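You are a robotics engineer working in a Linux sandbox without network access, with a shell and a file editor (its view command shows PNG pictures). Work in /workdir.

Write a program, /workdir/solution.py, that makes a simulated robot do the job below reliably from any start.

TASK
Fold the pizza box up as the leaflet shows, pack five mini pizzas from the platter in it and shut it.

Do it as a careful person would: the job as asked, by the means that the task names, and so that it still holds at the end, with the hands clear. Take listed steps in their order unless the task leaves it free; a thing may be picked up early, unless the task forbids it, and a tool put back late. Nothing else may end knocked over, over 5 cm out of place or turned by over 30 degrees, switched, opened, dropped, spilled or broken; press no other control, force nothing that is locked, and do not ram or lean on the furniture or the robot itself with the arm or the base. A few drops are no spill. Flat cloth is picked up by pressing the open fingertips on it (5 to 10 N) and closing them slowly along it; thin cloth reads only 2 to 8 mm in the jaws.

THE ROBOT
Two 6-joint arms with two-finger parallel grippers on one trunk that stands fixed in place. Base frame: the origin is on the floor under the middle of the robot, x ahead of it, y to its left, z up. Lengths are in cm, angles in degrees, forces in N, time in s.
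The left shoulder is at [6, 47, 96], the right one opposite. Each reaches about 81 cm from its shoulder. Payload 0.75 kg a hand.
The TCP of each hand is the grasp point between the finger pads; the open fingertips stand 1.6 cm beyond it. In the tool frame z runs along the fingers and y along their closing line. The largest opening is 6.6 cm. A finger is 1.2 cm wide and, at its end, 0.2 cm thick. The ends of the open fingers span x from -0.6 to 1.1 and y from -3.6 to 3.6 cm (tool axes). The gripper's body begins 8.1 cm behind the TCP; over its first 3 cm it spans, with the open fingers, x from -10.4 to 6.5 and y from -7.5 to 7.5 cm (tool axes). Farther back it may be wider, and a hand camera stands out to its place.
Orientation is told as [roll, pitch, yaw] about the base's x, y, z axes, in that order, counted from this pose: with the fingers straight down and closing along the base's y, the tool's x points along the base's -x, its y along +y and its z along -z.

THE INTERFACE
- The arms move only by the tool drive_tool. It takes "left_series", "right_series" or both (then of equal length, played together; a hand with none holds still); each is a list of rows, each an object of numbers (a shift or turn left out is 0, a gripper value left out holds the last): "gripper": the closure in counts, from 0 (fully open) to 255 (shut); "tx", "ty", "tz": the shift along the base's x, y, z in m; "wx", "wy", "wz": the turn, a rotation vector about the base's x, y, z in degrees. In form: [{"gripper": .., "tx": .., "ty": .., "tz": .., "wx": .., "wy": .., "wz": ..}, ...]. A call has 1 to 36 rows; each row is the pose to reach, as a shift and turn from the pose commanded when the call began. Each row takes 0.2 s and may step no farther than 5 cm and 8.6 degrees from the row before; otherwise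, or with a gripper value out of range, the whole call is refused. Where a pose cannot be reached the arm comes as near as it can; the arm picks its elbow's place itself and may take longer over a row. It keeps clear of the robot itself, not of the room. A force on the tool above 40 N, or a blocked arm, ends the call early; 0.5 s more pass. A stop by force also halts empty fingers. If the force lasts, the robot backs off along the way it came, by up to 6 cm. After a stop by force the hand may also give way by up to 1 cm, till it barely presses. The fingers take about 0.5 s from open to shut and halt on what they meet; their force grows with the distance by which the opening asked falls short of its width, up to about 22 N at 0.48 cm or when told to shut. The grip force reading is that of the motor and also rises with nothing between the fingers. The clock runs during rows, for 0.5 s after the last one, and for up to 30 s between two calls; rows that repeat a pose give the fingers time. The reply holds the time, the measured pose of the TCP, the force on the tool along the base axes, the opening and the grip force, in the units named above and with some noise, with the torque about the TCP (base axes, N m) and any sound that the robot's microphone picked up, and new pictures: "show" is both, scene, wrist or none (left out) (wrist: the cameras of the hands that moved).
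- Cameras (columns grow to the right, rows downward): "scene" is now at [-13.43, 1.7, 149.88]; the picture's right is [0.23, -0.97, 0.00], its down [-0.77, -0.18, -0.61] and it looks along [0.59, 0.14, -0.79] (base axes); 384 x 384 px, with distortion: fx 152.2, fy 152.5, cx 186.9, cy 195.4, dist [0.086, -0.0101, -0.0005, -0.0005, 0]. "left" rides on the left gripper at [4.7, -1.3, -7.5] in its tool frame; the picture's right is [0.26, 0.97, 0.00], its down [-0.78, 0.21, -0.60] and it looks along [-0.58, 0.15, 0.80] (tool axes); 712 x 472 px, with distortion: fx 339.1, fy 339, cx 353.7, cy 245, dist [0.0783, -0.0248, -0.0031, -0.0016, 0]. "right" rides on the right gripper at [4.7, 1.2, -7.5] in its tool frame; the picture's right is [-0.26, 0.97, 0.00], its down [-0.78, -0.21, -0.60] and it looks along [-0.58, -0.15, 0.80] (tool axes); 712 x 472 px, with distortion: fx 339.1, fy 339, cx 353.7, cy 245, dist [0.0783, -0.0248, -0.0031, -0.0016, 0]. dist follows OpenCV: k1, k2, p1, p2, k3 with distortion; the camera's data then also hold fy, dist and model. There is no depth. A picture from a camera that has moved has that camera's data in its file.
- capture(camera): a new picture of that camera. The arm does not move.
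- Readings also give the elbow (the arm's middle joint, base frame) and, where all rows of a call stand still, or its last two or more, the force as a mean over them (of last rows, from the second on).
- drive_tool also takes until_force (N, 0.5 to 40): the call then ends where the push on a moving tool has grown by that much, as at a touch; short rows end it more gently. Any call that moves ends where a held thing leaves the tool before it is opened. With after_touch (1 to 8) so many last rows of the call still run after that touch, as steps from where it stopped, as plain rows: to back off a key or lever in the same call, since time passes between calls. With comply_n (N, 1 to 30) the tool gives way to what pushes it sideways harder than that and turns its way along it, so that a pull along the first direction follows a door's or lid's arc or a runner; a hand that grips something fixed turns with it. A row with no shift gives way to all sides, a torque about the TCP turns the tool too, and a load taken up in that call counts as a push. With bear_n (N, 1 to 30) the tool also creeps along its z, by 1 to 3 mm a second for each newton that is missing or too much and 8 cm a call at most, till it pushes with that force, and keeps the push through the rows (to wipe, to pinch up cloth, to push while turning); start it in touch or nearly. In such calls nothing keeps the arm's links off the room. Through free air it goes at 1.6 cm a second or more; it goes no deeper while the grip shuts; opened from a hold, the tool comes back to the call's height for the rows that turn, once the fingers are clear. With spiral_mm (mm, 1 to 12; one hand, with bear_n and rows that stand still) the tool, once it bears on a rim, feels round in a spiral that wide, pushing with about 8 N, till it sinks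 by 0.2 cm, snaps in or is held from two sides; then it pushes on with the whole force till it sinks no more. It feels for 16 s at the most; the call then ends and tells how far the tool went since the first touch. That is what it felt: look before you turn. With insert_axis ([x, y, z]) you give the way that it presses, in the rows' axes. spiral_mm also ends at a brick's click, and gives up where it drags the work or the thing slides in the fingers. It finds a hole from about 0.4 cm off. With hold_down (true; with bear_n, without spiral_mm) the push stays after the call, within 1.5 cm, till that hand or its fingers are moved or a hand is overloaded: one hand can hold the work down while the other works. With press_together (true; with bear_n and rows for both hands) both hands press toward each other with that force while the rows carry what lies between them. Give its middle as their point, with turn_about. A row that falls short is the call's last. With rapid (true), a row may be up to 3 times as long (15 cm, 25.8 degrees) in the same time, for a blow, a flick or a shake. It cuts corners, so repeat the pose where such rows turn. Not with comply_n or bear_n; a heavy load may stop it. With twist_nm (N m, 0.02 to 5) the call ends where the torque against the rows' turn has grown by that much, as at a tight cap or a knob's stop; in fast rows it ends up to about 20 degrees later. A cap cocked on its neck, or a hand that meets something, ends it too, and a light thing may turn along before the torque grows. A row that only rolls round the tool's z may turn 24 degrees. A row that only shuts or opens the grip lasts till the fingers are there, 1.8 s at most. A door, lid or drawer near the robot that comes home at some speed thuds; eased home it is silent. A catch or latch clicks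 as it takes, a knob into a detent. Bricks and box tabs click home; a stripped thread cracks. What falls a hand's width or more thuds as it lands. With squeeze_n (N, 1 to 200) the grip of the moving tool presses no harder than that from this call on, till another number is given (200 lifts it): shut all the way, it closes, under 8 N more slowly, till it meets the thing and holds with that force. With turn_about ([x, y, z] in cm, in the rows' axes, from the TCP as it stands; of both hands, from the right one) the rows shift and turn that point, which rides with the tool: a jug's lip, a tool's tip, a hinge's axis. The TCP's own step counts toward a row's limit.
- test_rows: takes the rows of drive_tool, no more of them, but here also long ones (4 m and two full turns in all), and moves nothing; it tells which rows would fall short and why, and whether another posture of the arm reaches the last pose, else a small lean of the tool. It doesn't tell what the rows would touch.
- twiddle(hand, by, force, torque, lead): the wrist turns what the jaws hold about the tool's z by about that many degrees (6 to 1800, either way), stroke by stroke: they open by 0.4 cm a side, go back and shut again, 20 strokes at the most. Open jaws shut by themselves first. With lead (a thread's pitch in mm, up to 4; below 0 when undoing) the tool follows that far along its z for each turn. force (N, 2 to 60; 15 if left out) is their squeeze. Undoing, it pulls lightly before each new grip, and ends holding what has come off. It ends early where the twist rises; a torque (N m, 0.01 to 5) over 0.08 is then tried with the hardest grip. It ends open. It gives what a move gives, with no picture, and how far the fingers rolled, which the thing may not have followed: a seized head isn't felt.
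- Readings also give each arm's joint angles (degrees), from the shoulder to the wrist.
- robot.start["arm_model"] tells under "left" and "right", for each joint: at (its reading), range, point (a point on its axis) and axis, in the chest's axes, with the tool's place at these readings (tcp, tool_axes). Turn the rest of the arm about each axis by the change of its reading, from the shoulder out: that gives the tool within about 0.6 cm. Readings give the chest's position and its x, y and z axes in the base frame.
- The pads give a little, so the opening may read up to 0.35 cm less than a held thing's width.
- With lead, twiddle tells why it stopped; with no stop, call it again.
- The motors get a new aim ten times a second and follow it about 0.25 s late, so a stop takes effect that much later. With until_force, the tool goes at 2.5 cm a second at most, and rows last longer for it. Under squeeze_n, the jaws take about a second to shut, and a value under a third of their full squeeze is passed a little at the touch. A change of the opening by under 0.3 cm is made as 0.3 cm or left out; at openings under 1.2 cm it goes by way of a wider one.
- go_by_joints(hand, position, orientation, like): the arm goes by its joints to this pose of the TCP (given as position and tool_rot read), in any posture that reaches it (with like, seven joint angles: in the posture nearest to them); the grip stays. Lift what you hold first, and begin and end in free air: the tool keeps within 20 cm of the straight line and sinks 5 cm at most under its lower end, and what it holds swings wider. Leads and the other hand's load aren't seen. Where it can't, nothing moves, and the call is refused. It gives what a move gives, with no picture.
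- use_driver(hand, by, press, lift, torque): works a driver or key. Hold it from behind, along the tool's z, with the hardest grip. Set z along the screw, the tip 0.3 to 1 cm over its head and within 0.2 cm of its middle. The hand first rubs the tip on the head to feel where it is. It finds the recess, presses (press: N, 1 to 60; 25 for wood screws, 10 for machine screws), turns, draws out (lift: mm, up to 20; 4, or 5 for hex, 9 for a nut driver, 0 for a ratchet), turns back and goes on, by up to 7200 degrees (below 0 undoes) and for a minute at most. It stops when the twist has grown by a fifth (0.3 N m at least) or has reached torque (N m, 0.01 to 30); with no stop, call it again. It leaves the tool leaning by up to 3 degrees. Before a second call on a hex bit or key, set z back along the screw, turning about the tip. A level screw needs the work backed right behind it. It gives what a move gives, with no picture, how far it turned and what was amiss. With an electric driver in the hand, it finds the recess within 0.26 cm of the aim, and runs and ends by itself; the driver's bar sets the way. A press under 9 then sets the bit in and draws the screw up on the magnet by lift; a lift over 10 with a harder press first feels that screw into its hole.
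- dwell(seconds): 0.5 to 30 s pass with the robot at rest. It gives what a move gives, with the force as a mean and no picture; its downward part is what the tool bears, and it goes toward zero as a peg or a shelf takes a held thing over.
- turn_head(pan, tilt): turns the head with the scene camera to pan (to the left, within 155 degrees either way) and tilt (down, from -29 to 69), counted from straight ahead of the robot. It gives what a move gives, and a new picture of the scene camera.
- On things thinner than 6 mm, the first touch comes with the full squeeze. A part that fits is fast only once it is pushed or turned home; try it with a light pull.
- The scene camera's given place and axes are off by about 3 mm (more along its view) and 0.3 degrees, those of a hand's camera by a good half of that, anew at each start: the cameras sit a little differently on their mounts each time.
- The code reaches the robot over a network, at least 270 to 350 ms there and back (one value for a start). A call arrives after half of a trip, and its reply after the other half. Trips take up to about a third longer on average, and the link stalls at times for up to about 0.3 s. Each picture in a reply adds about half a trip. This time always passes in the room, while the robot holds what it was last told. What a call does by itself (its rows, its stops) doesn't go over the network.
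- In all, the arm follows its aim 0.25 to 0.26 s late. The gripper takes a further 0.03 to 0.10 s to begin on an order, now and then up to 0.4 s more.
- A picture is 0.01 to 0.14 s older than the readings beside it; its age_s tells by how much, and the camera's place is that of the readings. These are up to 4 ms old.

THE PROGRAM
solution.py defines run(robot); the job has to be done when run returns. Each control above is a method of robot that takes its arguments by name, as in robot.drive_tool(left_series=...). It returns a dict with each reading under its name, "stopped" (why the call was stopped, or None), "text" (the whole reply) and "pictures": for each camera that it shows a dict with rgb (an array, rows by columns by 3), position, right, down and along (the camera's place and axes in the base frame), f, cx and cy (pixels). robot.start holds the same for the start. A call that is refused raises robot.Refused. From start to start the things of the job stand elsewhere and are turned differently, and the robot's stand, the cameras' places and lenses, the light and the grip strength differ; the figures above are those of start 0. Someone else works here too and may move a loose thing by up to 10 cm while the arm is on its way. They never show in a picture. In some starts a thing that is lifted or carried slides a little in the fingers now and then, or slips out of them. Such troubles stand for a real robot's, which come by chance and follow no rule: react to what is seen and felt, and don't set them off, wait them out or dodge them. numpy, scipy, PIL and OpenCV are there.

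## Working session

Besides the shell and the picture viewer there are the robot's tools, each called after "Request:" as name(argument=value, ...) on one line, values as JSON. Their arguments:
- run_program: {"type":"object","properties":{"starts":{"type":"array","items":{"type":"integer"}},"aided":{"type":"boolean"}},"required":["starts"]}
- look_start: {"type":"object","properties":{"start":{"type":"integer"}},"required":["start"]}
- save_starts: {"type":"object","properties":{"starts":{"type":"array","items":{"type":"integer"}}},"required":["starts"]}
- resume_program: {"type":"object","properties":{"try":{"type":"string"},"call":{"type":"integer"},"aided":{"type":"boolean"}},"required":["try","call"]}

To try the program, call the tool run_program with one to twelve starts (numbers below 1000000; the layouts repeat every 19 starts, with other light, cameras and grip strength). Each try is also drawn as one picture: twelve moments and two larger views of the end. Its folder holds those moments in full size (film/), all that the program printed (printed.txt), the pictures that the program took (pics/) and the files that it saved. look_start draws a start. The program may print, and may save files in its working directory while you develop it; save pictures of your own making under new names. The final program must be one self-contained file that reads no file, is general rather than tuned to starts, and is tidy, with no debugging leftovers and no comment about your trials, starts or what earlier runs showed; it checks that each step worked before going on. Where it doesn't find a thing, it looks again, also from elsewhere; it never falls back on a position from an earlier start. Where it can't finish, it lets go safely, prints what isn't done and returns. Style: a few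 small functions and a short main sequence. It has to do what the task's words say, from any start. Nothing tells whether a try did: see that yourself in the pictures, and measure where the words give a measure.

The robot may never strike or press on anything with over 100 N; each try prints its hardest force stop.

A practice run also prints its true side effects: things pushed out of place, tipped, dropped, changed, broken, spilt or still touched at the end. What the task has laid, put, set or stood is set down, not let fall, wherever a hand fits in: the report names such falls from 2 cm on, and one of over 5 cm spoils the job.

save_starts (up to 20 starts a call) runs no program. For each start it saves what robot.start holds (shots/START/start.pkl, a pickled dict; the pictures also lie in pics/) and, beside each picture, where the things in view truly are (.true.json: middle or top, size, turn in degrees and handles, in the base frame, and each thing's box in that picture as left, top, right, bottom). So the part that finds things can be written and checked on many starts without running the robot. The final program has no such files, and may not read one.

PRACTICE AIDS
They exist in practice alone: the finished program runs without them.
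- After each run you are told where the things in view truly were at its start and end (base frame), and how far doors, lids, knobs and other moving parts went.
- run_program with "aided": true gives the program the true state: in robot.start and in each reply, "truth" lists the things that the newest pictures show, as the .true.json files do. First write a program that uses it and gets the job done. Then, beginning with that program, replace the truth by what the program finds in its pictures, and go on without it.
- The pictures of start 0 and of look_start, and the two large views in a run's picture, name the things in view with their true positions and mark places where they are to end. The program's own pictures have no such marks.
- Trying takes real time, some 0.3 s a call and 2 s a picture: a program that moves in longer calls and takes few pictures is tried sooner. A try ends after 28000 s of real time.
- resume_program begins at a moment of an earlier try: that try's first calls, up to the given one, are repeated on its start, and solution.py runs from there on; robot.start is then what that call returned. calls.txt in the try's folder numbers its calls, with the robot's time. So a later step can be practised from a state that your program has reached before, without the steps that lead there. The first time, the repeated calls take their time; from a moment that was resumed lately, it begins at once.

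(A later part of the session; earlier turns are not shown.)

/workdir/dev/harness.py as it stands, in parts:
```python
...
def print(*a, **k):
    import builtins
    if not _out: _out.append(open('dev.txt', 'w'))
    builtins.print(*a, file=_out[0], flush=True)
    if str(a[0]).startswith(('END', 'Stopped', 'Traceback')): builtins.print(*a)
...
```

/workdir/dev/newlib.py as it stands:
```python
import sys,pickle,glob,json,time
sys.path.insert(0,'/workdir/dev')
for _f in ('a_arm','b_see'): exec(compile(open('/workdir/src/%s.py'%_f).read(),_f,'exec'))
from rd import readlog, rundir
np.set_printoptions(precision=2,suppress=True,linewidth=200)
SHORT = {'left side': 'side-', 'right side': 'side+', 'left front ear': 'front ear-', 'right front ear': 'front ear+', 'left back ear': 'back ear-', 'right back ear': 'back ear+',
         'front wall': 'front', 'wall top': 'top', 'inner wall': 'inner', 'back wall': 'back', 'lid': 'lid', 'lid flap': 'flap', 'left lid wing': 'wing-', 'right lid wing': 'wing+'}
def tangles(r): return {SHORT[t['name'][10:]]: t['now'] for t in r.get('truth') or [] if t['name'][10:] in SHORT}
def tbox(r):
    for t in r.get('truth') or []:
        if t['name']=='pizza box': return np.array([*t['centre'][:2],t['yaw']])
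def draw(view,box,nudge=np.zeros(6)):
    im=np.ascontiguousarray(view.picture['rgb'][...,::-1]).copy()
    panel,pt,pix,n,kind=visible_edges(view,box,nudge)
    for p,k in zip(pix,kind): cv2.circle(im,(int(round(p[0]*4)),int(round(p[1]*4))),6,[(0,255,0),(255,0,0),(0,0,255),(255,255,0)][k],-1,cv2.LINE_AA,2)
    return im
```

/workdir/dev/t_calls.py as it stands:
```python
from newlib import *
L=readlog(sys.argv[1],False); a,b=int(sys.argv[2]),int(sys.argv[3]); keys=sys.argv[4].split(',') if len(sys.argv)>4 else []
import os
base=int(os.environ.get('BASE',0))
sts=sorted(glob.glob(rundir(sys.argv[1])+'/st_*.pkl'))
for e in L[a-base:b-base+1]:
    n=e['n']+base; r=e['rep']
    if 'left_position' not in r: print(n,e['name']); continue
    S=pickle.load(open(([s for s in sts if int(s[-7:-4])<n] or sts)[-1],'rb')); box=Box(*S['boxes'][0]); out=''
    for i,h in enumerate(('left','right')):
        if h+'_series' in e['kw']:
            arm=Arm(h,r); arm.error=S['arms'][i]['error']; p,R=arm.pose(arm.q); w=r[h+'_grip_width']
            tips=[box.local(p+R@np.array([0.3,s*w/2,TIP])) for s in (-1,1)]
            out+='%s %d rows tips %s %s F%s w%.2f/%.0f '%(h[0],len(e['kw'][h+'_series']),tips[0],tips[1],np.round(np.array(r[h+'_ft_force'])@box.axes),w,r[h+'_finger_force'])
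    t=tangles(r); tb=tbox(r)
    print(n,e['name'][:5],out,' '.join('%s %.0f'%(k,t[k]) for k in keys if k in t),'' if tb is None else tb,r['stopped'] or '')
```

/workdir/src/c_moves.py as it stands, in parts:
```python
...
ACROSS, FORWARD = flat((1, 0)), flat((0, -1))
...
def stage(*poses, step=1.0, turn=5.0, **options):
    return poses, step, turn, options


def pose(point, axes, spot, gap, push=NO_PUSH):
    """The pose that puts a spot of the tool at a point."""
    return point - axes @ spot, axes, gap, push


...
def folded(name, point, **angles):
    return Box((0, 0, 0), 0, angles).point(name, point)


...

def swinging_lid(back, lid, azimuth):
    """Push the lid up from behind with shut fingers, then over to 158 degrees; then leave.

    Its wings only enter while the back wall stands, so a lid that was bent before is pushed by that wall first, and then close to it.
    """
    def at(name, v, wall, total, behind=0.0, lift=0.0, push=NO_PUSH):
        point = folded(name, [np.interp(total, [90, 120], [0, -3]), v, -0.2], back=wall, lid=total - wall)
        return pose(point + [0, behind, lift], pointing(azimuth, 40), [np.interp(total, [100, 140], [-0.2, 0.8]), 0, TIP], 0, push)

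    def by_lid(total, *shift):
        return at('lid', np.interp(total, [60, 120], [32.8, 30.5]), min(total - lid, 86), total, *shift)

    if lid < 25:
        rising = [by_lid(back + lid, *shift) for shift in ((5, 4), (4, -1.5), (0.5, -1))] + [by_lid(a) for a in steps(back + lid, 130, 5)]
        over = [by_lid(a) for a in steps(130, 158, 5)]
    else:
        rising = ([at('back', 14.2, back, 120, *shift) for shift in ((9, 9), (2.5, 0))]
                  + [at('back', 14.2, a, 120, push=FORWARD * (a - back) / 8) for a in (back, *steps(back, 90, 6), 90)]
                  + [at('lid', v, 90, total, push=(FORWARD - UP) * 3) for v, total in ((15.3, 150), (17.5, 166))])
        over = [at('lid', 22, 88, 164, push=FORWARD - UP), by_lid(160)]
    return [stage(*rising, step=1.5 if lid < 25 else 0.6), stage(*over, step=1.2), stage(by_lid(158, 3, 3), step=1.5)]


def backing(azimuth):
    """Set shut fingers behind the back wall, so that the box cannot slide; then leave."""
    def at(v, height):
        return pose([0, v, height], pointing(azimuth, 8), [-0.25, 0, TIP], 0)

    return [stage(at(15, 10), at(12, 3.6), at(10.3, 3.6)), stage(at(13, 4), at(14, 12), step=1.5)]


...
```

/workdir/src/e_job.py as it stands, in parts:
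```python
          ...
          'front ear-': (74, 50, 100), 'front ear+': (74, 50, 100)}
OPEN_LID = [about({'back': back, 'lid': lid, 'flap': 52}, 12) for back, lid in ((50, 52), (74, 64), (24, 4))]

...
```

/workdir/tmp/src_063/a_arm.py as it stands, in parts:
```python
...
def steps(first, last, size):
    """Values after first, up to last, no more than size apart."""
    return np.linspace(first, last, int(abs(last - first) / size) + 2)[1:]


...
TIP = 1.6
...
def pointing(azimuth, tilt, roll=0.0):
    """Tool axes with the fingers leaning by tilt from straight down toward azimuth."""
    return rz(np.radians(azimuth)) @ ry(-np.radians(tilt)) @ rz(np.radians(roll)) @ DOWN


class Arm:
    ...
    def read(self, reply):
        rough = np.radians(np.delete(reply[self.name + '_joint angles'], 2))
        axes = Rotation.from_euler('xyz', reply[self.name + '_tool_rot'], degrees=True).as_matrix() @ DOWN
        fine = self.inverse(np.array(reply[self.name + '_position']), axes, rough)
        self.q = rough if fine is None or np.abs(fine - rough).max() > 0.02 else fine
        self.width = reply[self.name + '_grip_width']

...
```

Request:
resume_program(try="063_start16", call=473, aided=true)

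```text
start 16: the program ran to its end; ended at 1695 s after 102 calls; force stops 0; side effects: none; picture: runs/065_start16/film.png
truly, at the start (base frame, cm): pizza box middle [34.3, 5.0, 74.1], turned 2.0 degrees; mini pizza middle [49.1, -42.9, 76.0], turned 113.0 degrees; pizza box inside top [34.3, 5.2, 74.3], turned 2.0 degrees; mini pizza middle [40.0, -40.6, 76.0], turned 43.0 degrees; mini pizza middle [45.3, -26.3, 76.0], turned -167.0 degrees; mini pizza middle [47.2, -34.6, 76.0], turned -27.0 degrees; mini pizza middle [38.1, -32.3, 76.0], turned -97.0 degrees; pizza box front wall middle [34.9, -7.5, 74.1], turned to -0.0 degrees (shut 90.0, open 0.0); pizza box wall top middle [35.0, -10.3, 74.1], turned to -0.0 degrees (shut 90.0, open 0.0); platter middle [43.1, -35.5, 74.6], turned -167.0 degrees; pizza box inner wall middle [35.1, -12.9, 74.1], turned to 0.0 degrees (shut 90.0, open 0.0); pizza box right side middle [46.4, 5.6, 74.1], turned to 0.0 degrees (shut 90.0, open 0.0); pizza box right front ear middle [46.9, -7.2, 74.1], turned to -0.0 degrees (shut 90.0, open 0.0); pizza box left side middle [22.3, 4.5, 74.1], turned to 0.0 degrees (shut 90.0, open 0.0); pizza box left front ear middle [22.8, -8.2, 74.1], turned to -0.0 degrees (shut 90.0, open 0.0); pizza box back wall middle [33.8, 17.6, 74.1], turned to -0.0 degrees (shut 90.0, open 0.0)
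truly, at the end (base frame, cm): pizza box middle [40.8, -12.7, 74.1], turned 13.0 degrees; mini pizza middle [43.3, -5.9, 75.1], turned -119.0 degrees; pizza box inside top [40.7, -12.6, 74.3], turned 13.0 degrees; mini pizza middle [35.6, -7.7, 75.1], turned -48.0 degrees; mini pizza middle [40.2, -11.7, 75.1], turned 39.0 degrees; mini pizza middle [45.4, -15.8, 75.1], turned 98.0 degrees; mini pizza middle [37.6, -17.3, 75.1], turned 175.0 degrees; pizza box wall top middle [43.0, -22.3, 79.0], turned to 88.4 degrees (shut 90.0, open 0.0); pizza box front wall middle [43.0, -22.7, 76.6], turned to 89.4 degrees (shut 90.0, open 0.0); pizza box inner wall middle [42.9, -22.0, 76.6], turned to 90.7 degrees (shut 90.0, open 0.0); platter middle [43.1, -35.6, 74.6], turned -167.0 degrees; pizza box left side middle [31.3, -14.9, 76.6], turned to 89.1 degrees (shut 90.0, open 0.0); pizza box left lid wing middle [29.2, -3.2, 87.8], turned to 89.4 degrees (shut 90.0, open 0.0); pizza box lid flap middle [38.0, -0.6, 98.2], turned to 56.7 degrees (shut 90.0, open 0.0); pizza box lid middle [37.7, 0.6, 87.4], turned to 39.1 degrees (shut 90.0, open 0.0); pizza box left back ear middle [31.8, -4.8, 76.6], turned to 92.1 degrees (shut 90.0, open 0.0)
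truly, parts that move: pizza box front wall turns from 90 (shut) to 0 (open) degrees: -0 at the start, -0 to 89.5 on the way, 89.4 at the end; pizza box wall top turns from 90 (shut) to 0 (open) degrees: -0 at the start, -0 to 88.4 on the way, 88.4 at the end; pizza box inner wall turns from 90 (shut) to 0 (open) degrees: 0 at the start, 0 to 91.3 on the way, 90.7 at the end; pizza box right side turns from 90 (shut) to 0 (open) degrees: 0 at the start, 0 to 89.1 on the way, 89.1 at the end; pizza box right front ear turns from 90 (shut) to 0 (open) degrees: -0 at the start, -0 to -0 on the way, -0 at the end; pizza box left side turns from 90 (shut) to 0 (open) degrees: 0 at the start, 0 to 89.1 on the way, 89.1 at the end; pizza box left front ear turns from 90 (shut) to 0 (open) degrees: -0 at the start, -0 to -0 on the way, -0 at the end; pizza box back wall turns from 90 (shut) to 0 (open) degrees: -0 at the start, -0 to 90.7 on the way, 48.7 at the end
Stopped: could not shut the lid. Not done: shut.
END [ 40.8 -12.7  13. ] top 88 front 89 inner 91 side- 89 wing- 89 flap 57 lid 39 be- 92
```

```bash
cd /workdir; cat runs/065_start16/dev.txt | cut -c1-230 | head -90
```

```text
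== shut at #473
#484 1394s tuck_lid (41.2 0.1 -1) err 0.77 0.01 -0.0 [169 0.75][132 0.33][161 0.70][122 0.27] | top 83/88 back 89/? lid 69/68 flap 58/57 wing- 95/89
FORCED
#496 1429s look (41.2 -0.0 -1) err 0.67 0.08 -0.2 [118 0.48][278 0.62][135 0.31][197 0.24] | top 83/88 back 39/? lid 42/36 flap 55/57 wing- 95/89
#498 1434s look (41.2 -0.1 -1) err 0.72 0.03 -0.1 [128 0.79] | top 83/88 wing- 95/89
#513 1485s tuck_lid (41.2 -0.1 -1) err 0.72 7.23 -7.1 [47 0.04][37 0.04][44 0.10][34 0.05][53 0.07][47 0.05][56 0.06][46 0.05][66 0.06][52 0.01][52 0.03][49 0.04] | top 83/88 back 41/90 lid 40/54 flap 57/57 wing- 95/89
Trying again to shut the lid: the box is not where it was
#518 1485s search (39.5 -6.5 8) err -0.90 0.90 1.9  | top 83/88 back 41/? lid 40/39 flap 57/57 wing- 95/89
#522 1514s recover (41.1 -7.3 6) err 0.70 0.07 0.2 [103 0.08][253 0.57][131 0.35][161 0.11] | top 83/88 back 40/? lid 50/39 flap 49/57 wing- 95/89
#527 1530s look (41.1 -7.3 6) err 0.66 0.09 0.2 [110 0.32][223 0.41][123 0.30][127 0.09] | top 84/88 back 38/? lid 53/? flap 45/57 wing- 95/89
#542 1584s tuck_lid (41.1 -7.3 6) err 0.26 5.39 -6.8 [32 0.08][28 0.02][42 0.06][31 0.03][29 0.04][30 0.02][40 0.06][28 0.01][55 0.08][48 0.03][49 0.11][43 0.02] | top 84/88 back 38/90 lid 53/58 flap 45/57 wing- 95/89
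Trying again to shut the lid: the box is not where it was
#547 1584s search (40.5 -12.0 12) err -0.30 0.70 -0.8  | top 84/88 back 38/? lid 53/39 flap 45/57 wing- 95/89
#551 1614s recover (41.1 -13.0 12) err 0.34 -0.27 -0.5 [51 0.11][212 0.38][101 0.19][131 0.08] | top 84/88 back 41/? lid 48/39 flap 52/57 wing- 94/89
#560 1644s look (41.1 -13.0 12) err 0.34 -0.27 -0.5 [58 0.25][174 0.26][96 0.13][118 0.18][66 0.23][227 0.22][139 0.08][167 0.14][101 0.21][327 0.24][194 0.12][203 0.06] | top 84/88 back 41/? lid 48/39 flap 52/57 wing- 94/89
Trying again to shut the lid: the box is not where it was
#564 1644s search (39.0 -9.5 12) err -1.80 3.20 -0.5  | top 84/88 back 41/? lid 48/39 flap 52/57 wing- 94/89
#572 1684s recover (39.0 -9.5 12) err -1.80 3.20 -0.5 [80 0.10][147 0.19][87 0.12][107 0.04][89 0.07][185 0.16][122 0.12][140 0.05][144 0.10][255 0.16][151 0.10][154 0.03] | top 84/88 back 41/? lid 48/39 flap 52/57 wing- 94/89
Trying again to shut the lid: the box is not where it was
Stopped: could not shut the lid. Not done: shut.
END [ 40.8 -12.7  13. ] top 88 front 89 inner 91 side- 89 wing- 89 flap 57 lid 39 be- 92
```

```bash
cd /workdir/dev && BASE=473 python3 t_calls.py 065_start16 499 509 back,lid 2>&1 | cut -c1-200;  BASE=473 python3 t_calls.py 065_start16 528 536 back,lid 2>&1 | cut -c1-200; sed -n 76,362p ../src/b_see.py | awk '/^class Fit/,/^def card_map/' 
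```

```text
499 drive r 12 rows tips [ 0.03 -9.58 12.04] [ 0.03 -9.58 12.04] F[-5. -1.  2.] w0.00/26   [40.5 -0.1 -1. ] 
500 drive r 10 rows tips [ 0.08 -9.55  5.63] [ 0.08 -9.55  5.63] F[-2. -1. 15.] w0.00/26  back 44 [40.5 -0.1 -1. ] 
501 drive l 22 rows tips [-3.15 22.27 11.59] [-3.15 22.27 11.59] F[1. 1. 2.] w0.00/24  lid 36 [40.5 -0.1 -1. ] 
502 drive l 36 rows tips [-3.06 10.29  4.31] [-3.06 10.29  4.31] F[ 1.  6. -5.] w0.00/24  back 90 lid 40 [40.5 -0.1 -1. ] 
503 drive l 6 rows tips [-3.42  7.26  5.84] [-3.42  7.26  5.84] F[-4.  5.  3.] w0.00/23  back 90 lid 47 [40.1 -1.9  1. ] 
504 drive r 9 rows tips [  0.1  -19.77   9.44] [  0.1  -19.77   9.44] F[ 5.  2. -5.] w0.00/26  back 90 lid 48 [40. -2.  1.] 
505 drive l 11 rows tips [-2.83 -4.35 10.56] [-2.83 -4.35 10.56] F[-5.  7.  2.] w0.00/24  back 90 lid 53 [40.5 -7.3  6. ] 
506 drive r 7 rows tips [  2.71 -20.86  19.09] [ -3.85 -20.57  19.13] F[ 1.  1. -4.] w6.57/0  back 90 lid 53 [40.5 -7.3  6. ] 
507 drive r 1 rows tips [  2.74 -20.9   19.12] [ -3.83 -20.62  19.14] F[ 0.  1. -4.] w6.57/0  back 90 lid 53 [40.5 -7.3  6. ] 
508 drive r 11 rows tips [ -4.89 -20.25  13.59] [ -9.73 -15.81  13.61] F[1. 1. 2.] w6.57/0  back 90 lid 53 [40.5 -7.3  6. ] 
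509 drive r 1 rows tips [ -4.9  -20.28  13.56] [ -9.75 -15.85  13.57] F[1. 1. 3.] w6.57/0  back 90 lid 53 [40.5 -7.3  6. ] 
528 drive r 15 rows tips [-0.14 -9.65 11.89] [-0.14 -9.65 11.89] F[-4. -1.  2.] w0.00/24   [40.4 -7.4  6. ] 
529 drive r 10 rows tips [ 0.14 -9.66  5.59] [ 0.14 -9.66  5.59] F[-0. -0. 13.] w0.00/24  back 49 [40.4 -7.4  6. ] 
530 drive l 23 rows tips [-2.94 22.54 11.66] [-2.94 22.54 11.66] F[ 1. -0.  3.] w0.00/24  back 49 lid 39 [40.4 -7.4  6. ] 
531 drive l 36 rows tips [-3.28 10.3   4.29] [-3.28 10.3   4.29] F[ 1.  4. -4.] w0.00/25  back 91 lid 40 [40.4 -7.4  6. ] 
532 drive l 6 rows tips [-2.83  7.86  5.61] [-2.83  7.86  5.61] F[-5. 13.  6.] w0.00/25  back 91 lid 50 [40.2 -8.8 10. ] 
533 drive r 9 rows tips [ -0.28 -19.48   9.34] [ -0.28 -19.48   9.34] F[ 0.  1. -4.] w0.00/23  back 84 lid 50 [40.1 -9.9 11. ] 
534 drive l 11 rows tips [-2.77 -4.06 10.72] [-2.77 -4.06 10.72] F[-4.  8.  2.] w0.00/25  back 90 lid 57 [ 40.8 -12.7  13. ] 
535 drive r 6 rows tips [ -0.16 -21.24  18.84] [ -6.49 -19.33  18.92] F[ 1. -0. -3.] w6.61/0  back 90 lid 57 [ 40.8 -12.7  13. ] 
536 drive r 1 rows tips [ -0.08 -21.36  18.92] [ -6.41 -19.45  18.96] F[ 2.  0. -3.] w6.61/0  back 90 lid 57 [ 40.8 -12.7  13. ] 
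class Fit:
    """Lays the box on some views. The unknowns: a nudge of each camera (6), of the box (3) and of the free creases."""

    def __init__(self, views, box, camera, pose, creases, reaches, ignore=()):
        self.views, self.start, self.creases = views, box, list(creases)
        self.prior = np.r_[np.tile(np.repeat([np.radians(camera[0]), camera[1]], 3), len(views)), pose[0], pose[0], pose[1], list(creases.values())]
        self.x, self.agreement, self.count = np.zeros(len(self.prior)), 0.0, 0
        self.covariance = np.diag(self.prior ** 2)
        for reach in reaches:
            self.refine(reach, family(ignore))
        self.nudges, self.box = self.unpack(self.x)

    def unpack(self, x):
        nudges, shift, (turn, *folds) = np.split(x, 6 * len(self.views) + np.array([0, 2]))
        return nudges.reshape(-1, 6), self.start.but(shift, turn, {n: self.start.angles[n] + d for n, d in zip(self.creases, folds)})

    def refine(self, reach, ignore):
        kinds = [SILHOUETTE] if reach > 16 else [SILHOUETTE, SLOT] if reach > 8 else range(4)
        (nudges, box), parts = self.unpack(self.x), []
        for view, nudge in zip(self.views, nudges):
            edges = visible_edges(view, box, nudge)
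            panel, point, pixel, normal, kind = (e[np.isin(edges[4], kinds) & ~np.isin(edges[0], ignore)] for e in edges)
            parts.append((panel, point, pixel, normal, kind, *match_edges(view, pixel, normal, kind, reach)))
        pixel, normal, kind, off, strength, in_sight = map(np.concatenate, list(zip(*parts))[2:])

        def misses(x):
            nudges, box = self.unpack(x)
            frames = box.frames()
            moved = np.vstack([view.project(carry(frames, *part[:2]), nudge) for view, nudge, part in zip(self.views, nudges, parts)])
            return ((moved - pixel) * normal).sum(1) - off

        x0, miss0 = self.x, misses(self.x)
        slope = np.array([(misses(x0 + d) - miss0) / d.sum() for d in np.diag(self.prior * 1e-3)]).T
        trust = (strength > 1) * np.array([1, 0.4, 1, 0.4])[kind] / (2.5 + reach / 5) ** 2
        for scale in np.maximum(reach / np.array([1, 2, 4, 4, 6, 6]), 1):
            miss = miss0 + slope @ (self.x - x0)
            weight = trust / (1 + (miss / scale) ** 2) ** 2
            self.covariance = np.linalg.inv(slope.T @ (slope * weight[:, None]) + np.diag(self.prior ** -2))
            self.x = self.x - self.covariance @ (slope.T @ (weight * miss) + self.x / self.prior ** 2)
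        expected = slope[in_sight & (kind == SILHOUETTE), nudges.size:nudges.size + 3]
        found = slope[in_sight & (kind == SILHOUETTE) & (strength > 1) & (np.abs(miss) < 2.2), nudges.size:nudges.size + 3]
        self.count = len(found)
        self.agreement = np.linalg.eigvals(np.linalg.solve(expected.T @ expected + np.diag([200, 200, 8]), found.T @ found)).real.min()

    @property
    def good(self):
        """Whether enough of the outline was found, for every way in which the box could be off."""
        return self.count >= 25 and self.agreement > 0.3

    def evidence(self, angles=None, names=NAMES):
        """How well the box lies on the views with these angles: by its area, and by the edges of the named panels."""
        box, score = self.box.but(angles=angles), 0.0
        for view, nudge in zip(self.views, self.nudges):
            edges = visible_edges(view, box, nudge)
            pixel, normal, kind = (e[np.isin(edges[0], family(names)) & (edges[4] != CREASE)] for e in edges[2:])
            off, strength, in_sight = match_edges(view, pixel, normal, kind, 4)
            found = np.clip(strength / 2, 0, 1) * np.exp(-(off / 2.5) ** 2)
            score += cover(view, box, nudge) / 260 + np.where(kind == SILHOUETTE, found - 0.4, 0.6 * found - 0.2) @ in_sight
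        return score


def cover(view, box, nudge):
    """The pixels of card that the box covers in a view, less the pixels of other things."""
    frames, mask = box.frames(), np.zeros(view.card.shape, np.uint8)
    for i, outline in enumerate(OUTLINES):
        rim = (outline[:, None] + EDGES[i][:, None] * np.linspace(0, 0.9, 10)[:, None]).reshape(-1, 2)
        pixels = view.project(carry(frames, [i] * len(rim), np.c_[rim, np.zeros(len(rim))]), nudge)
        cv2.fillPoly(mask, [np.round(pixels.clip(-9999, 9999) * 16).astype(np.int32)], 1, shift=4)
    return view.card[mask > 0].sum()


def track(views, box, unsure):
    """Refit the box in views of a hand camera; unsure gives the range of each crease that may have moved."""
    loose = {name: 5.0 for name, angle in box.angles.items() if abs(angle) > 3 and name not in unsure}
    fits = [Fit(views, box, CAMERA_PLAY, (1.5, 5), loose, reaches, unsure) for reaches in ((12, 8, 6, 4), (40, 24, 12, 8, 6, 4))]
    fit, angles = max(fits, key=lambda f: f.count), {}
    for name, (low, high) in unsure.items():
        angles[name] = max(np.arange(low, high + 0.1, 2.0),
                           key=lambda a: fit.evidence({**angles, name: a}, [name]) - ((a - box.angles[name]) / (high - low) * 4) ** 2)
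    return Fit(views, fit.box.but(angles=angles), CAMERA_PLAY, (0.5, 2), {**loose, **dict.fromkeys(unsure, 5.0)}, (8, 6, 4, 4))


def card_map(view):
```

```bash
cd /workdir && python3 - <<'EOF'
s=open('src/c_moves.py').read()
a=s.index("def swinging_lid"); b=s.index("def backing")
new='''def swinging_lid(back, lid, azimuth):
    """Push the lid up from behind with shut fingers, then over to 158 degrees; then leave.

    Its wings only enter while the back wall stands, so a lid that was bent before is pushed close to that wall at first.
    """
    def at(v, wall, total, behind=0.0, lift=0.0, force=0.0):
        point = folded('lid', [np.interp(total, [90, 120], [0, -3]) * (lid < 25), v, -0.2], back=wall, lid=total - wall)
        return pose(point + [0, behind, lift], pointing(azimuth, 40), [np.interp(total, [100, 140], [-0.2, 0.8]), 0, TIP], 0, FORWARD * force)

    def by_edge(total, *shift):
        return at(np.interp(total, [60, 120], [32.8, 30.5]), min(total - lid, 86), total, *shift)

    if lid < 25:
        rising = [by_edge(back + lid, *shift) for shift in ((5, 4), (4, -1.5), (0.5, -1))] + [by_edge(a) for a in steps(back + lid, 130, 5)]
        over = [by_edge(a) for a in steps(130, 158, 5)]
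    else:
        rising = ([at(17.4, back, back + lid, *shift) for shift in ((9, 6), (2.5, 0))]
                  + [at(17.4, wall, total, force=force) for wall, total, force in np.linspace((back, back + lid, 0), (91, 162, 3), 12)])
        over = [at(22, 88, 163), by_edge(160)]
    return [stage(*rising, step=1.5), stage(*over, step=1.5), stage(by_edge(158, 3, 3), step=1.5)]


'''
s=s[:a]+new+s[b:]
open('src/c_moves.py','w').write(s)
EOF
sed -i "s/((50, 52), (74, 64), (24, 4))/((50, 52), (46, 37), (74, 64), (24, 4))/" src/e_job.py
EXTRA=tmp/x65.py python3 dev/mock.py 16 2>&1 | tail -4; EXTRA=tmp/x65.py LIMIT=3300 dev/mk.sh - 063_start16 473 shut
```

```text
        (choice 4) raise_front
        (choice 3) one_more/aim_at_pizza
FORCED
16 done calls 411 clock 1174 pics 96 
built
```

Request:
resume_program(try="063_start16", call=473, aided=true)

```text
start 16: the program ran to its end; ended at 1763 s after 129 calls; force stops 0; side effects: none; picture: runs/066_start16/film.png
truly, at the start (base frame, cm): pizza box middle [34.3, 5.0, 74.1], turned 2.0 degrees; mini pizza middle [49.1, -42.9, 76.0], turned 113.0 degrees; pizza box inside top [34.3, 5.2, 74.3], turned 2.0 degrees; mini pizza middle [40.0, -40.6, 76.0], turned 43.0 degrees; mini pizza middle [45.3, -26.3, 76.0], turned -167.0 degrees; mini pizza middle [47.2, -34.6, 76.0], turned -27.0 degrees; mini pizza middle [38.1, -32.3, 76.0], turned -97.0 degrees; pizza box front wall middle [34.9, -7.5, 74.1], turned to -0.0 degrees (shut 90.0, open 0.0); pizza box wall top middle [35.0, -10.3, 74.1], turned to -0.0 degrees (shut 90.0, open 0.0); platter middle [43.1, -35.5, 74.6], turned -167.0 degrees; pizza box inner wall middle [35.1, -12.9, 74.1], turned to 0.0 degrees (shut 90.0, open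 0.0); pizza box right side middle [46.4, 5.6, 74.1], turned to 0.0 degrees (shut 90.0, open 0.0); pizza box right front ear middle [46.9, -7.2, 74.1], turned to -0.0 degrees (shut 90.0, open 0.0); pizza box left side middle [22.3, 4.5, 74.1], turned to 0.0 degrees (shut 90.0, open 0.0); pizza box left front ear middle [22.8, -8.2, 74.1], turned to -0.0 degrees (shut 90.0, open 0.0); pizza box back wall middle [33.8, 17.6, 74.1], turned to -0.0 degrees (shut 90.0, open 0.0)
truly, at the end (base frame, cm): pizza box middle [40.1, -13.7, 74.1], turned 6.0 degrees; mini pizza middle [43.5, -7.9, 75.1], turned -125.0 degrees; pizza box inside top [40.1, -13.5, 74.3], turned 6.0 degrees; mini pizza middle [35.7, -8.8, 75.1], turned -54.0 degrees; mini pizza middle [39.7, -13.3, 75.1], turned 31.0 degrees; mini pizza middle [44.1, -17.5, 75.1], turned 88.0 degrees; mini pizza middle [36.3, -18.0, 75.1], turned 167.0 degrees; pizza box wall top middle [41.2, -23.5, 79.0], turned to 87.7 degrees (shut 90.0, open 0.0); pizza box front wall middle [41.2, -23.8, 76.6], turned to 89.4 degrees (shut 90.0, open 0.0); pizza box inner wall middle [41.2, -23.1, 76.6], turned to 91.4 degrees (shut 90.0, open 0.0); platter middle [43.3, -36.7, 74.6], turned -171.0 degrees; pizza box left side middle [30.5, -14.7, 76.6], turned to 89.1 degrees (shut 90.0, open 0.0); pizza box lid flap middle [38.5, 1.4, 97.9], turned to 56.5 degrees (shut 90.0, open 0.0); pizza box left lid wing middle [29.5, -1.4, 87.7], turned to 89.4 degrees (shut 90.0, open 0.0); pizza box lid middle [38.5, 1.4, 87.0], turned to 37.0 degrees (shut 90.0, open 0.0); pizza box right side middle [49.8, -12.6, 76.6], turned to 89.1 degrees (shut 90.0, open 0.0)
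truly, parts that move: pizza box front wall turns from 90 (shut) to 0 (open) degrees: -0 at the start, -0 to 89.4 on the way, 89.4 at the end; pizza box wall top turns from 90 (shut) to 0 (open) degrees: -0 at the start, -0 to 88 on the way, 87.7 at the end; pizza box inner wall turns from 90 (shut) to 0 (open) degrees: 0 at the start, 0 to 91.4 on the way, 91.4 at the end; pizza box right side turns from 90 (shut) to 0 (open) degrees: 0 at the start, 0 to 89.1 on the way, 89.1 at the end; pizza box right front ear turns from 90 (shut) to 0 (open) degrees: -0 at the start, -0 to -0 on the way, -0 at the end; pizza box left side turns from 90 (shut) to 0 (open) degrees: 0 at the start, 0 to 89.1 on the way, 89.1 at the end; pizza box left front ear turns from 90 (shut) to 0 (open) degrees: -0 at the start, -0 to -0 on the way, -0 at the end; pizza box back wall turns from 90 (shut) to 0 (open) degrees: -0 at the start, -0 to 90.6 on the way, 86.2 at the end
Stopped: could not shut the lid. Not done: shut.
END [ 40.1 -13.7   6. ] top 88 front 89 inner 91 side- 89 flap 56 wing- 89 lid 37 side+ 89
```

```bash
cd /workdir; cat runs/066_start16/dev.txt | cut -c1-230 | head -90
```

```text
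== shut at #473
#484 1392s tuck_lid (41.2 0.1 -1) err 0.78 0.04 -0.0 [172 0.76][139 0.34][138 0.33][172 0.78][132 0.32] | top 83/88 back 89/? lid 68/67 flap 58/57 wing- 95/89
FORCED
#496 1428s look (41.2 0.1 -1) err 0.70 0.17 -0.1 [120 0.48][283 0.81][286 0.67][141 0.31][165 0.21] | top 83/88 back 44/? lid 37/37 flap 59/57 wing- 95/89
#498 1434s look (41.3 0.0 -1) err 0.76 0.13 -0.1 [133 0.86] | top 83/88 wing- 95/89
#512 1481s tuck_lid (41.3 0.0 -1) err 0.86 7.33 0.9 [50 0.06][40 0.05][38 0.04][38 0.06][39 0.03][38 0.05][47 0.03][46 0.03][41 0.05][50 0.05][82 0.09][66 0.06][76 0.06][66 0.05][67 0.06] | back 43/89 lid 37/56 flap 58/57 wing- 95
Trying again to shut the lid: the box is not where it was
#517 1481s search (39.5 -5.5 8) err -0.80 1.80 9.9  | top 83/88 back 43/? lid 37/40 flap 58/57 wing- 95/89
#521 1512s recover (41.0 -7.2 -2) err 0.74 0.11 -0.1 [86 0.31][267 0.56][282 0.59][138 0.36][174 0.13] | top 83/88 back 49/? lid 39/40 flap 59/57 wing- 95/89
#526 1528s look (41.0 -7.2 -2) err 0.74 0.13 -0.1 [125 0.48][266 0.55][280 0.61][141 0.38][178 0.15] | top 83/88 back 49/? lid 39/? flap 59/57 wing- 95/89
#540 1579s tuck_lid (41.0 -7.2 -2) err 0.94 4.63 -3.1 [33 0.05][23 0.03][24 0.03][33 0.05][20 0.01][40 0.05][27 0.03][26 0.03][40 0.05][22 0.02][46 0.06][39 0.05][38 0.02][54 0.05][40 0.02] | top 83/88 back 49/90 lid 39/63 flap 59
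Trying again to shut the lid: the box is not where it was
#545 1579s search (39.5 -14.5 1) err -0.50 -2.70 -0.1  | top 83/88 back 49/? lid 39/40 flap 59/57 wing- 95/89
#549 1610s recover (40.8 -11.7 1) err 0.79 0.09 0.0 [91 0.30][251 0.49][276 0.65][139 0.31][159 0.10] | top 83/88 back 50/? lid 38/40 flap 61/57 wing- 95/89
#554 1626s look (40.8 -11.7 1) err 0.75 0.11 -0.1 [93 0.29][235 0.64][251 0.70][113 0.25][138 0.06] | top 83/88 back 49/? lid 39/? flap 59/57 wing- 95/89
#564 1659s tuck_lid (40.8 -13.4 5) err 0.71 0.29 -1.2 [107 0.39][36 0.04][30 0.05][89 0.39][39 0.07] | top 83/88 back 91/? lid 67/68 flap 58/56 wing- 95/89
FORCED
#580 1712s look (40.8 -13.5 6) err 0.74 0.17 0.1 [79 0.18][201 0.34][202 0.30][82 0.17][92 0.07][114 0.15][253 0.32][251 0.28][120 0.08][142 0.21][180 0.21][381 0.32][386 0.32][177 0.14][211 0.17] | top 83/88 back 44/? lid 37/37 f
#586 1731s look (40.8 -13.5 6) err 0.74 0.17 0.1 [86 0.23][138 0.27][260 0.29] | top 83/88
Trying again to shut the lid: the box is not where it was
#590 1731s search (39.5 -13.5 6) err -0.60 0.20 0.1  | top 83/88
#592 1744s recover (41.0 -13.6 6) err 0.88 0.11 0.2 [127 0.48] | 
#599 1758s look (41.0 -13.6 6) err 0.88 0.11 0.2 [86 0.23][136 0.28][251 0.28] | 
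Trying again to shut the lid: the box is not where it was
Stopped: could not shut the lid. Not done: shut.
END [ 40.1 -13.7   6. ] top 88 front 89 inner 91 side- 89 flap 56 wing- 89 lid 37 side+ 89
```

```bash
cd /workdir/dev && BASE=473 python3 t_calls.py 066_start16 500 505 back,lid 2>&1 | cut -c1-200;  BASE=473 python3 t_calls.py 066_start16 528 533 back,lid 2>&1 | cut -c1-200;  BASE=473 python3 t_calls.py 066_start16 556 561 back,lid 2>&1 | cut -c1-200; cd ..; python3 -c "
from PIL import Image
import glob
f=sorted(glob.glob('runs/066_start16/pics/*'))
print([x.split('/')[-1] for x in f if x.endswith('png')][:60])"
```

```text
500 drive r 10 rows tips [ 0.13 -9.58  5.64] [ 0.13 -9.58  5.64] F[-1. -1. 14.] w0.00/26  back 44 [40.5 -0.1 -1. ] 
501 drive l 22 rows tips [-0.21 23.5  11.44] [-0.21 23.5  11.44] F[1. 0. 2.] w0.00/24  lid 37 [40.5 -0.1 -1. ] 
502 drive l 20 rows tips [0.12 7.49 6.26] [0.12 7.49 6.26] F[-4.  7.  7.] w0.00/24  back 91 lid 69 [40.5 -0.1 -1. ] 
503 drive r 9 rows tips [  0.08 -19.61   9.59] [  0.08 -19.61   9.59] F[ 4.  2. -4.] w0.00/26  back 91 lid 69 [40.5 -0.2 -1. ] 
504 drive l 9 rows tips [ 0.12 -4.38 10.55] [ 0.12 -4.38 10.55] F[-5.  6. -0.] w0.00/24  back 90 lid 54 [40.4 -7.3 -2. ] 
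505 drive r 7 rows tips [  2.76 -20.9   19.07] [ -3.81 -20.62  19.1 ] F[ 1.  1. -4.] w6.57/0  back 89 lid 54 [40.4 -7.3 -2. ] 
528 drive r 10 rows tips [ 0.09 -9.61  5.6 ] [ 0.09 -9.61  5.6 ] F[-1. -0. 14.] w0.00/24  back 49 [40.3 -7.3 -2. ] 
529 drive l 21 rows tips [-0.14 23.05 11.7 ] [-0.14 23.05 11.7 ] F[ 0. -0.  1.] w0.00/25  lid 40 [40.3 -7.3 -2. ] 
530 drive l 20 rows tips [0.04 7.46 6.34] [0.04 7.46 6.34] F[-4.  6.  5.] w0.00/25  back 91 lid 68 [40.3 -7.3 -2. ] 
531 drive r 9 rows tips [  0.22 -19.56   9.59] [  0.22 -19.56   9.59] F[ 5.  1. -5.] w0.00/24  back 91 lid 67 [40.3 -7.4 -2. ] 
532 drive l 9 rows tips [ 0.07 -4.27 10.49] [ 0.07 -4.27 10.49] F[-6.  8.  1.] w0.00/25  back 90 lid 62 [ 40.1 -11.8   1. ] 
533 drive r 7 rows tips [  1.73 -21.08  19.2 ] [ -4.82 -20.24  19.2 ] F[ 1. -1. -4.] w6.61/0  back 90 lid 62 [ 40.1 -11.8   1. ] 
556 drive r 10 rows tips [ 0.18 -9.7   5.62] [ 0.18 -9.7   5.62] F[ 0.  1. 13.] w0.00/26  back 49 [ 40.  -11.8   1. ] 
557 drive l 21 rows tips [-0.05 23.06 12.  ] [-0.05 23.06 12.  ] F[-2.  2.  3.] w0.00/25  lid 40 [ 40.  -11.8   1. ] 
558 drive l 20 rows tips [0.08 7.35 6.4 ] [0.08 7.35 6.4 ] F[-5.  8.  4.] w0.00/25  back 91 lid 68 [ 40.  -11.8   1. ] 
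559 drive r 9 rows tips [ -0.04 -19.68   9.51] [ -0.04 -19.68   9.51] F[ 3.  0. -5.] w0.00/25  back 91 lid 68 [ 40.  -11.8   1. ] 
560 drive l 9 rows tips [ 0.08 -4.02 10.37] [ 0.08 -4.02 10.37] F[-7. 11.  2.] w0.00/25  lid 68 [ 40.1 -13.7   6. ] 
561 drive r 6 rows tips [  0.41 -21.28  18.93] [ -5.97 -19.57  18.96] F[ 1. -1. -3.] w6.61/0  lid 68 [ 40.1 -13.7   6. ] 
['537_right.png', '546_right.png', '548_right.png', '558_right.png', '560_right.png', '563_right.png', '571_right.png', '573_right.png', '575_right.png', '577_right.png', '582_scene.png', '584_right.png', '586_right.png', '589_right.png', '591_right.png', '599_right.png', '601_right.png', '603_right.png', '605_right.png', '611_scene.png', '613_right.png', '615_right.png', '618_right.png', '620_right.png', '628_right.png', '630_right.png', '641_right.png', '643_right.png', '645_right.png', '647_right.png', '649_right.png', '651_right.png', '653_right.png', '657_scene.png', '659_right.png', '662_right.png', '664_right.png', '666_right.png', '669_scene.png']
```

```bash
cd /workdir && python3 - <<'EOF'
s=open('src/c_moves.py').read()
a=s.index("def swinging_lid"); b=s.index("def backing")
new='''def swinging_lid(back, lid, azimuth):
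    """Push the lid up from behind with shut fingers, then over to about 158 degrees; then leave.

    Its wings only enter while the back wall stands, so a lid that was bent before is pushed close to that wall.
    """
    def at(u, v, wall, total, force=0.0, shift=(0, 0)):
        point = folded('lid', [u, v, -0.2], back=wall, lid=total - wall)
        return pose(point + [0, *shift], pointing(azimuth, 40), [np.interp(total, [100, 140], [-0.2, 0.8]), 0, TIP], 0, FORWARD * force)

    def by_edge(total, *shift):
        return at(np.interp(total, [90, 120], [0, -3]), np.interp(total, [60, 120], [32.8, 30.5]), min(total - lid, 86), total, 0, *shift)

    if lid > 25:
        near = [at(0, 17.4, back, back + lid, 0, shift) for shift in ((9, 6), (2.5, 0))]
        over = [at(0, 17.4, *way) for way in np.linspace((back, back + lid, 0), (91, 162, 3), 12)]
        return [stage(*near, *over, step=1.5), stage(over[-1]), stage(at(0, 17.4, 91, 162, 0, (3, 3)))]
    near = [by_edge(back + lid, shift) for shift in ((5, 4), (4, -1.5), (0.5, -1))]
    return [stage(*near, *map(by_edge, steps(back + lid, 130, 5)), step=1.5), stage(*map(by_edge, steps(130, 158, 5)), step=1.5),
            stage(by_edge(158, (3, 3)), step=1.5)]


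'''
s=s[:a]+new+s[b:]
open('src/c_moves.py','w').write(s)
EOF
EXTRA=tmp/x65.py python3 dev/mock.py 16 2>&1 | tail -4; EXTRA=tmp/x65.py LIMIT=3300 dev/mk.sh - 063_start16 473 shut
```

```text
        (choice 4) raise_front
        (choice 3) one_more/aim_at_pizza
FORCED
16 done calls 411 clock 1174 pics 96 
built
```

Request:
resume_program(try="063_start16", call=473, aided=true)

```text
start 16: the program ran to its end; ended at 1625 s after 86 calls; force stops 0; side effects: none; picture: runs/067_start16/film.png
truly, at the start (base frame, cm): pizza box middle [34.3, 5.0, 74.1], turned 2.0 degrees; mini pizza middle [49.1, -42.9, 76.0], turned 113.0 degrees; pizza box inside top [34.3, 5.2, 74.3], turned 2.0 degrees; mini pizza middle [40.0, -40.6, 76.0], turned 43.0 degrees; mini pizza middle [45.3, -26.3, 76.0], turned -167.0 degrees; mini pizza middle [47.2, -34.6, 76.0], turned -27.0 degrees; mini pizza middle [38.1, -32.3, 76.0], turned -97.0 degrees; pizza box front wall middle [34.9, -7.5, 74.1], turned to -0.0 degrees (shut 90.0, open 0.0); pizza box wall top middle [35.0, -10.3, 74.1], turned to -0.0 degrees (shut 90.0, open 0.0); platter middle [43.1, -35.5, 74.6], turned -167.0 degrees; pizza box inner wall middle [35.1, -12.9, 74.1], turned to 0.0 degrees (shut 90.0, open 0.0); pizza box right side middle [46.4, 5.6, 74.1], turned to 0.0 degrees (shut 90.0, open 0.0); pizza box right front ear middle [46.9, -7.2, 74.1], turned to -0.0 degrees (shut 90.0, open 0.0); pizza box left side middle [22.3, 4.5, 74.1], turned to 0.0 degrees (shut 90.0, open 0.0); pizza box left front ear middle [22.8, -8.2, 74.1], turned to -0.0 degrees (shut 90.0, open 0.0); pizza box back wall middle [33.8, 17.6, 74.1], turned to -0.0 degrees (shut 90.0, open 0.0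)
truly, at the end (base frame, cm): pizza box middle [40.4, -1.0, 74.1], turned -1.0 degrees; mini pizza middle [44.2, 4.2, 75.1], turned -133.0 degrees; pizza box inside top [40.4, -0.8, 74.3], turned -1.0 degrees; mini pizza middle [36.4, 4.2, 75.1], turned -61.0 degrees; mini pizza middle [40.0, -0.8, 75.1], turned 26.0 degrees; mini pizza middle [43.9, -5.3, 75.1], turned 83.0 degrees; platter middle [43.1, -35.5, 74.6], turned -167.0 degrees; pizza box wall top middle [40.1, -10.8, 79.0], turned to 87.9 degrees (shut 90.0, open 0.0); pizza box left back ear middle [33.6, 9.0, 76.6], turned to 89.9 degrees (shut 90.0, open 0.0); pizza box front wall middle [40.1, -11.2, 76.6], turned to 89.4 degrees (shut 90.0, open 0.0); pizza box inner wall middle [40.1, -10.4, 76.6], turned to 91.3 degrees (shut 90.0, open 0.0); pizza box lid flap middle [40.1, -10.0, 76.9], turned to 87.3 degrees (shut 90.0, open 0.0); pizza box back wall middle [40.6, 9.3, 76.6], turned to 87.7 degrees (shut 90.0, open 0.0); pizza box left lid wing middle [31.2, -0.4, 77.0], turned to 89.4 degrees (shut 90.0, open 0.0); pizza box left side middle [30.7, -0.7, 76.6], turned to 89.2 degrees (shut 90.0, open 0.0); pizza box lid middle [40.4, -0.3, 78.9], turned to 92.4 degrees (shut 90.0, open 0.0)
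truly, parts that move: pizza box front wall turns from 90 (shut) to 0 (open) degrees: -0 at the start, -0 to 89.5 on the way, 89.4 at the end; pizza box wall top turns from 90 (shut) to 0 (open) degrees: -0 at the start, -0 to 88 on the way, 87.9 at the end; pizza box inner wall turns from 90 (shut) to 0 (open) degrees: 0 at the start, 0 to 91.3 on the way, 91.3 at the end; pizza box right side turns from 90 (shut) to 0 (open) degrees: 0 at the start, 0 to 89.2 on the way, 89.2 at the end; pizza box right front ear turns from 90 (shut) to 0 (open) degrees: -0 at the start, -0 to -0 on the way, -0 at the end; pizza box left side turns from 90 (shut) to 0 (open) degrees: 0 at the start, 0 to 89.2 on the way, 89.2 at the end; pizza box left front ear turns from 90 (shut) to 0 (open) degrees: -0 at the start, -0 to -0 on the way, -0 at the end; pizza box back wall turns from 90 (shut) to 0 (open) degrees: -0 at the start, -0 to 90.6 on the way, 87.7 at the end
END [40.4 -1.  -1. ] top 88 be- 90 front 89 inner 91 flap 87 back 88 wing- 89 side- 89 lid 92
```

```bash
cd /workdir; cat runs/067_start16/dev.txt | cut -c1-230 | head -90
```

```text
== shut at #473
#484 1393s tuck_lid (41.2 -0.0 -1) err 0.76 -0.02 0.2 [170 0.77][135 0.30][136 0.30][176 0.82][124 0.29] | top 83/88 back 88/? lid 70/67 flap 54/57 wing- 95/89
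FORCED
#496 1428s look (41.2 -0.1 -1) err 0.76 0.10 0.2 [125 0.49][278 0.64][290 0.68][143 0.35][169 0.22] | top 83/88 back 42/? lid 38/37 flap 58/57 wing- 95/89
#498 1435s look (41.2 -0.1 -1) err 0.76 0.09 0.1 [128 0.76] | top 83/88 wing- 95/89
#508 1462s tuck_lid (41.2 -0.3 -1) err 0.79 0.01 0.0 [186 0.73][129 0.25][124 0.22][192 0.69][125 0.23] | top 83/88 back 90/91 lid 70/69 flap 57/56 wing- 95/89
FORCED
#520 1499s look (41.2 -0.2 -1) err 0.77 0.15 0.2 [123 0.48][289 0.66][294 0.67][145 0.33][196 0.25] | top 83/88 back 44/? lid 37/37 flap 58/56 wing- 95/89
#522 1505s look (41.2 -0.3 -1) err 0.80 0.12 0.1 [126 0.74] | top 83/88 wing- 95/89
#532 1532s tuck_lid (41.2 -0.5 -1) err 0.78 0.02 0.0 [184 0.71][141 0.24][146 0.21][184 0.71][135 0.23] | top 83/88 back 88/91 lid 68/65 flap 54/56 wing- 95/89
28 [ 0.44 -9.31  9.46] [ 0.43 -4.99 10.78] e [ 0.14 -0.05  0.15] [-0.2 -0.2  0.1] F [-0. -3.  2.] w 4.52/4.50/1 back 90.1 lid 69.3 flap 85.3 [40.4 -0.6 -1. ]
36 [ 0.44 -8.8   8.78] [ 0.45 -4.5  10.17] e [ 0.14 -0.19  0.09] [ 0.1 -0.  -0.1] F [-4. -8.  2.] w 4.52/4.50/2 back 89.9 lid 70.9 flap 99.7 [40.5 -0.6 -1. ]
42 [ 0.43 -8.71  7.49] [ 0.43 -4.5   9.25] e [0.14 0.13 0.46] [ 0.1 -0.1 -0.1] F [4. 2. 0.] w 4.56/4.50/1 back 89.7 lid 74.9 flap 106.1 [40.5 -0.6 -1. ]
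48 [ 0.44 -8.81  6.5 ] [ 0.42 -4.75  8.48] e [0.13 0.09 0.53] [ 0.2 -0.5  0. ] F [ 1. -1.  2.] w 4.52/4.50/1 back 89.7 lid 78.0 flap 105.9 [40.5 -0.6 -1. ]
99 [ 0.13 -9.94  5.21] [ 0.11 -6.03  7.4 ] e [-0.18  0.21  0.24] [0.  0.1 0.3] F [ 5.  5. -4.] w 4.48/4.50/0 back 86.7 lid 85.3 flap 90.4 [40.4 -1.  -1. ]
#549 1584s look (41.0 -0.8 -2) err 0.64 0.17 -0.7 [166 0.74][80 0.28][86 0.05][69 0.28][84 0.05] | top 83/88 back 87/? lid 85/85 flap 82/90 wing- 95/89
#556 1602s look (41.1 -0.9 -2) err 0.69 0.06 -0.6 [192 0.81][144 0.52][149 0.12][114 0.48][149 0.15] | top 83/88 back 91/? lid 98/92 flap 86/87 wing- 95/89
END [40.4 -1.  -1. ] top 88 be- 90 front 89 inner 91 flap 87 back 88 wing- 89 side- 89 lid 92
```

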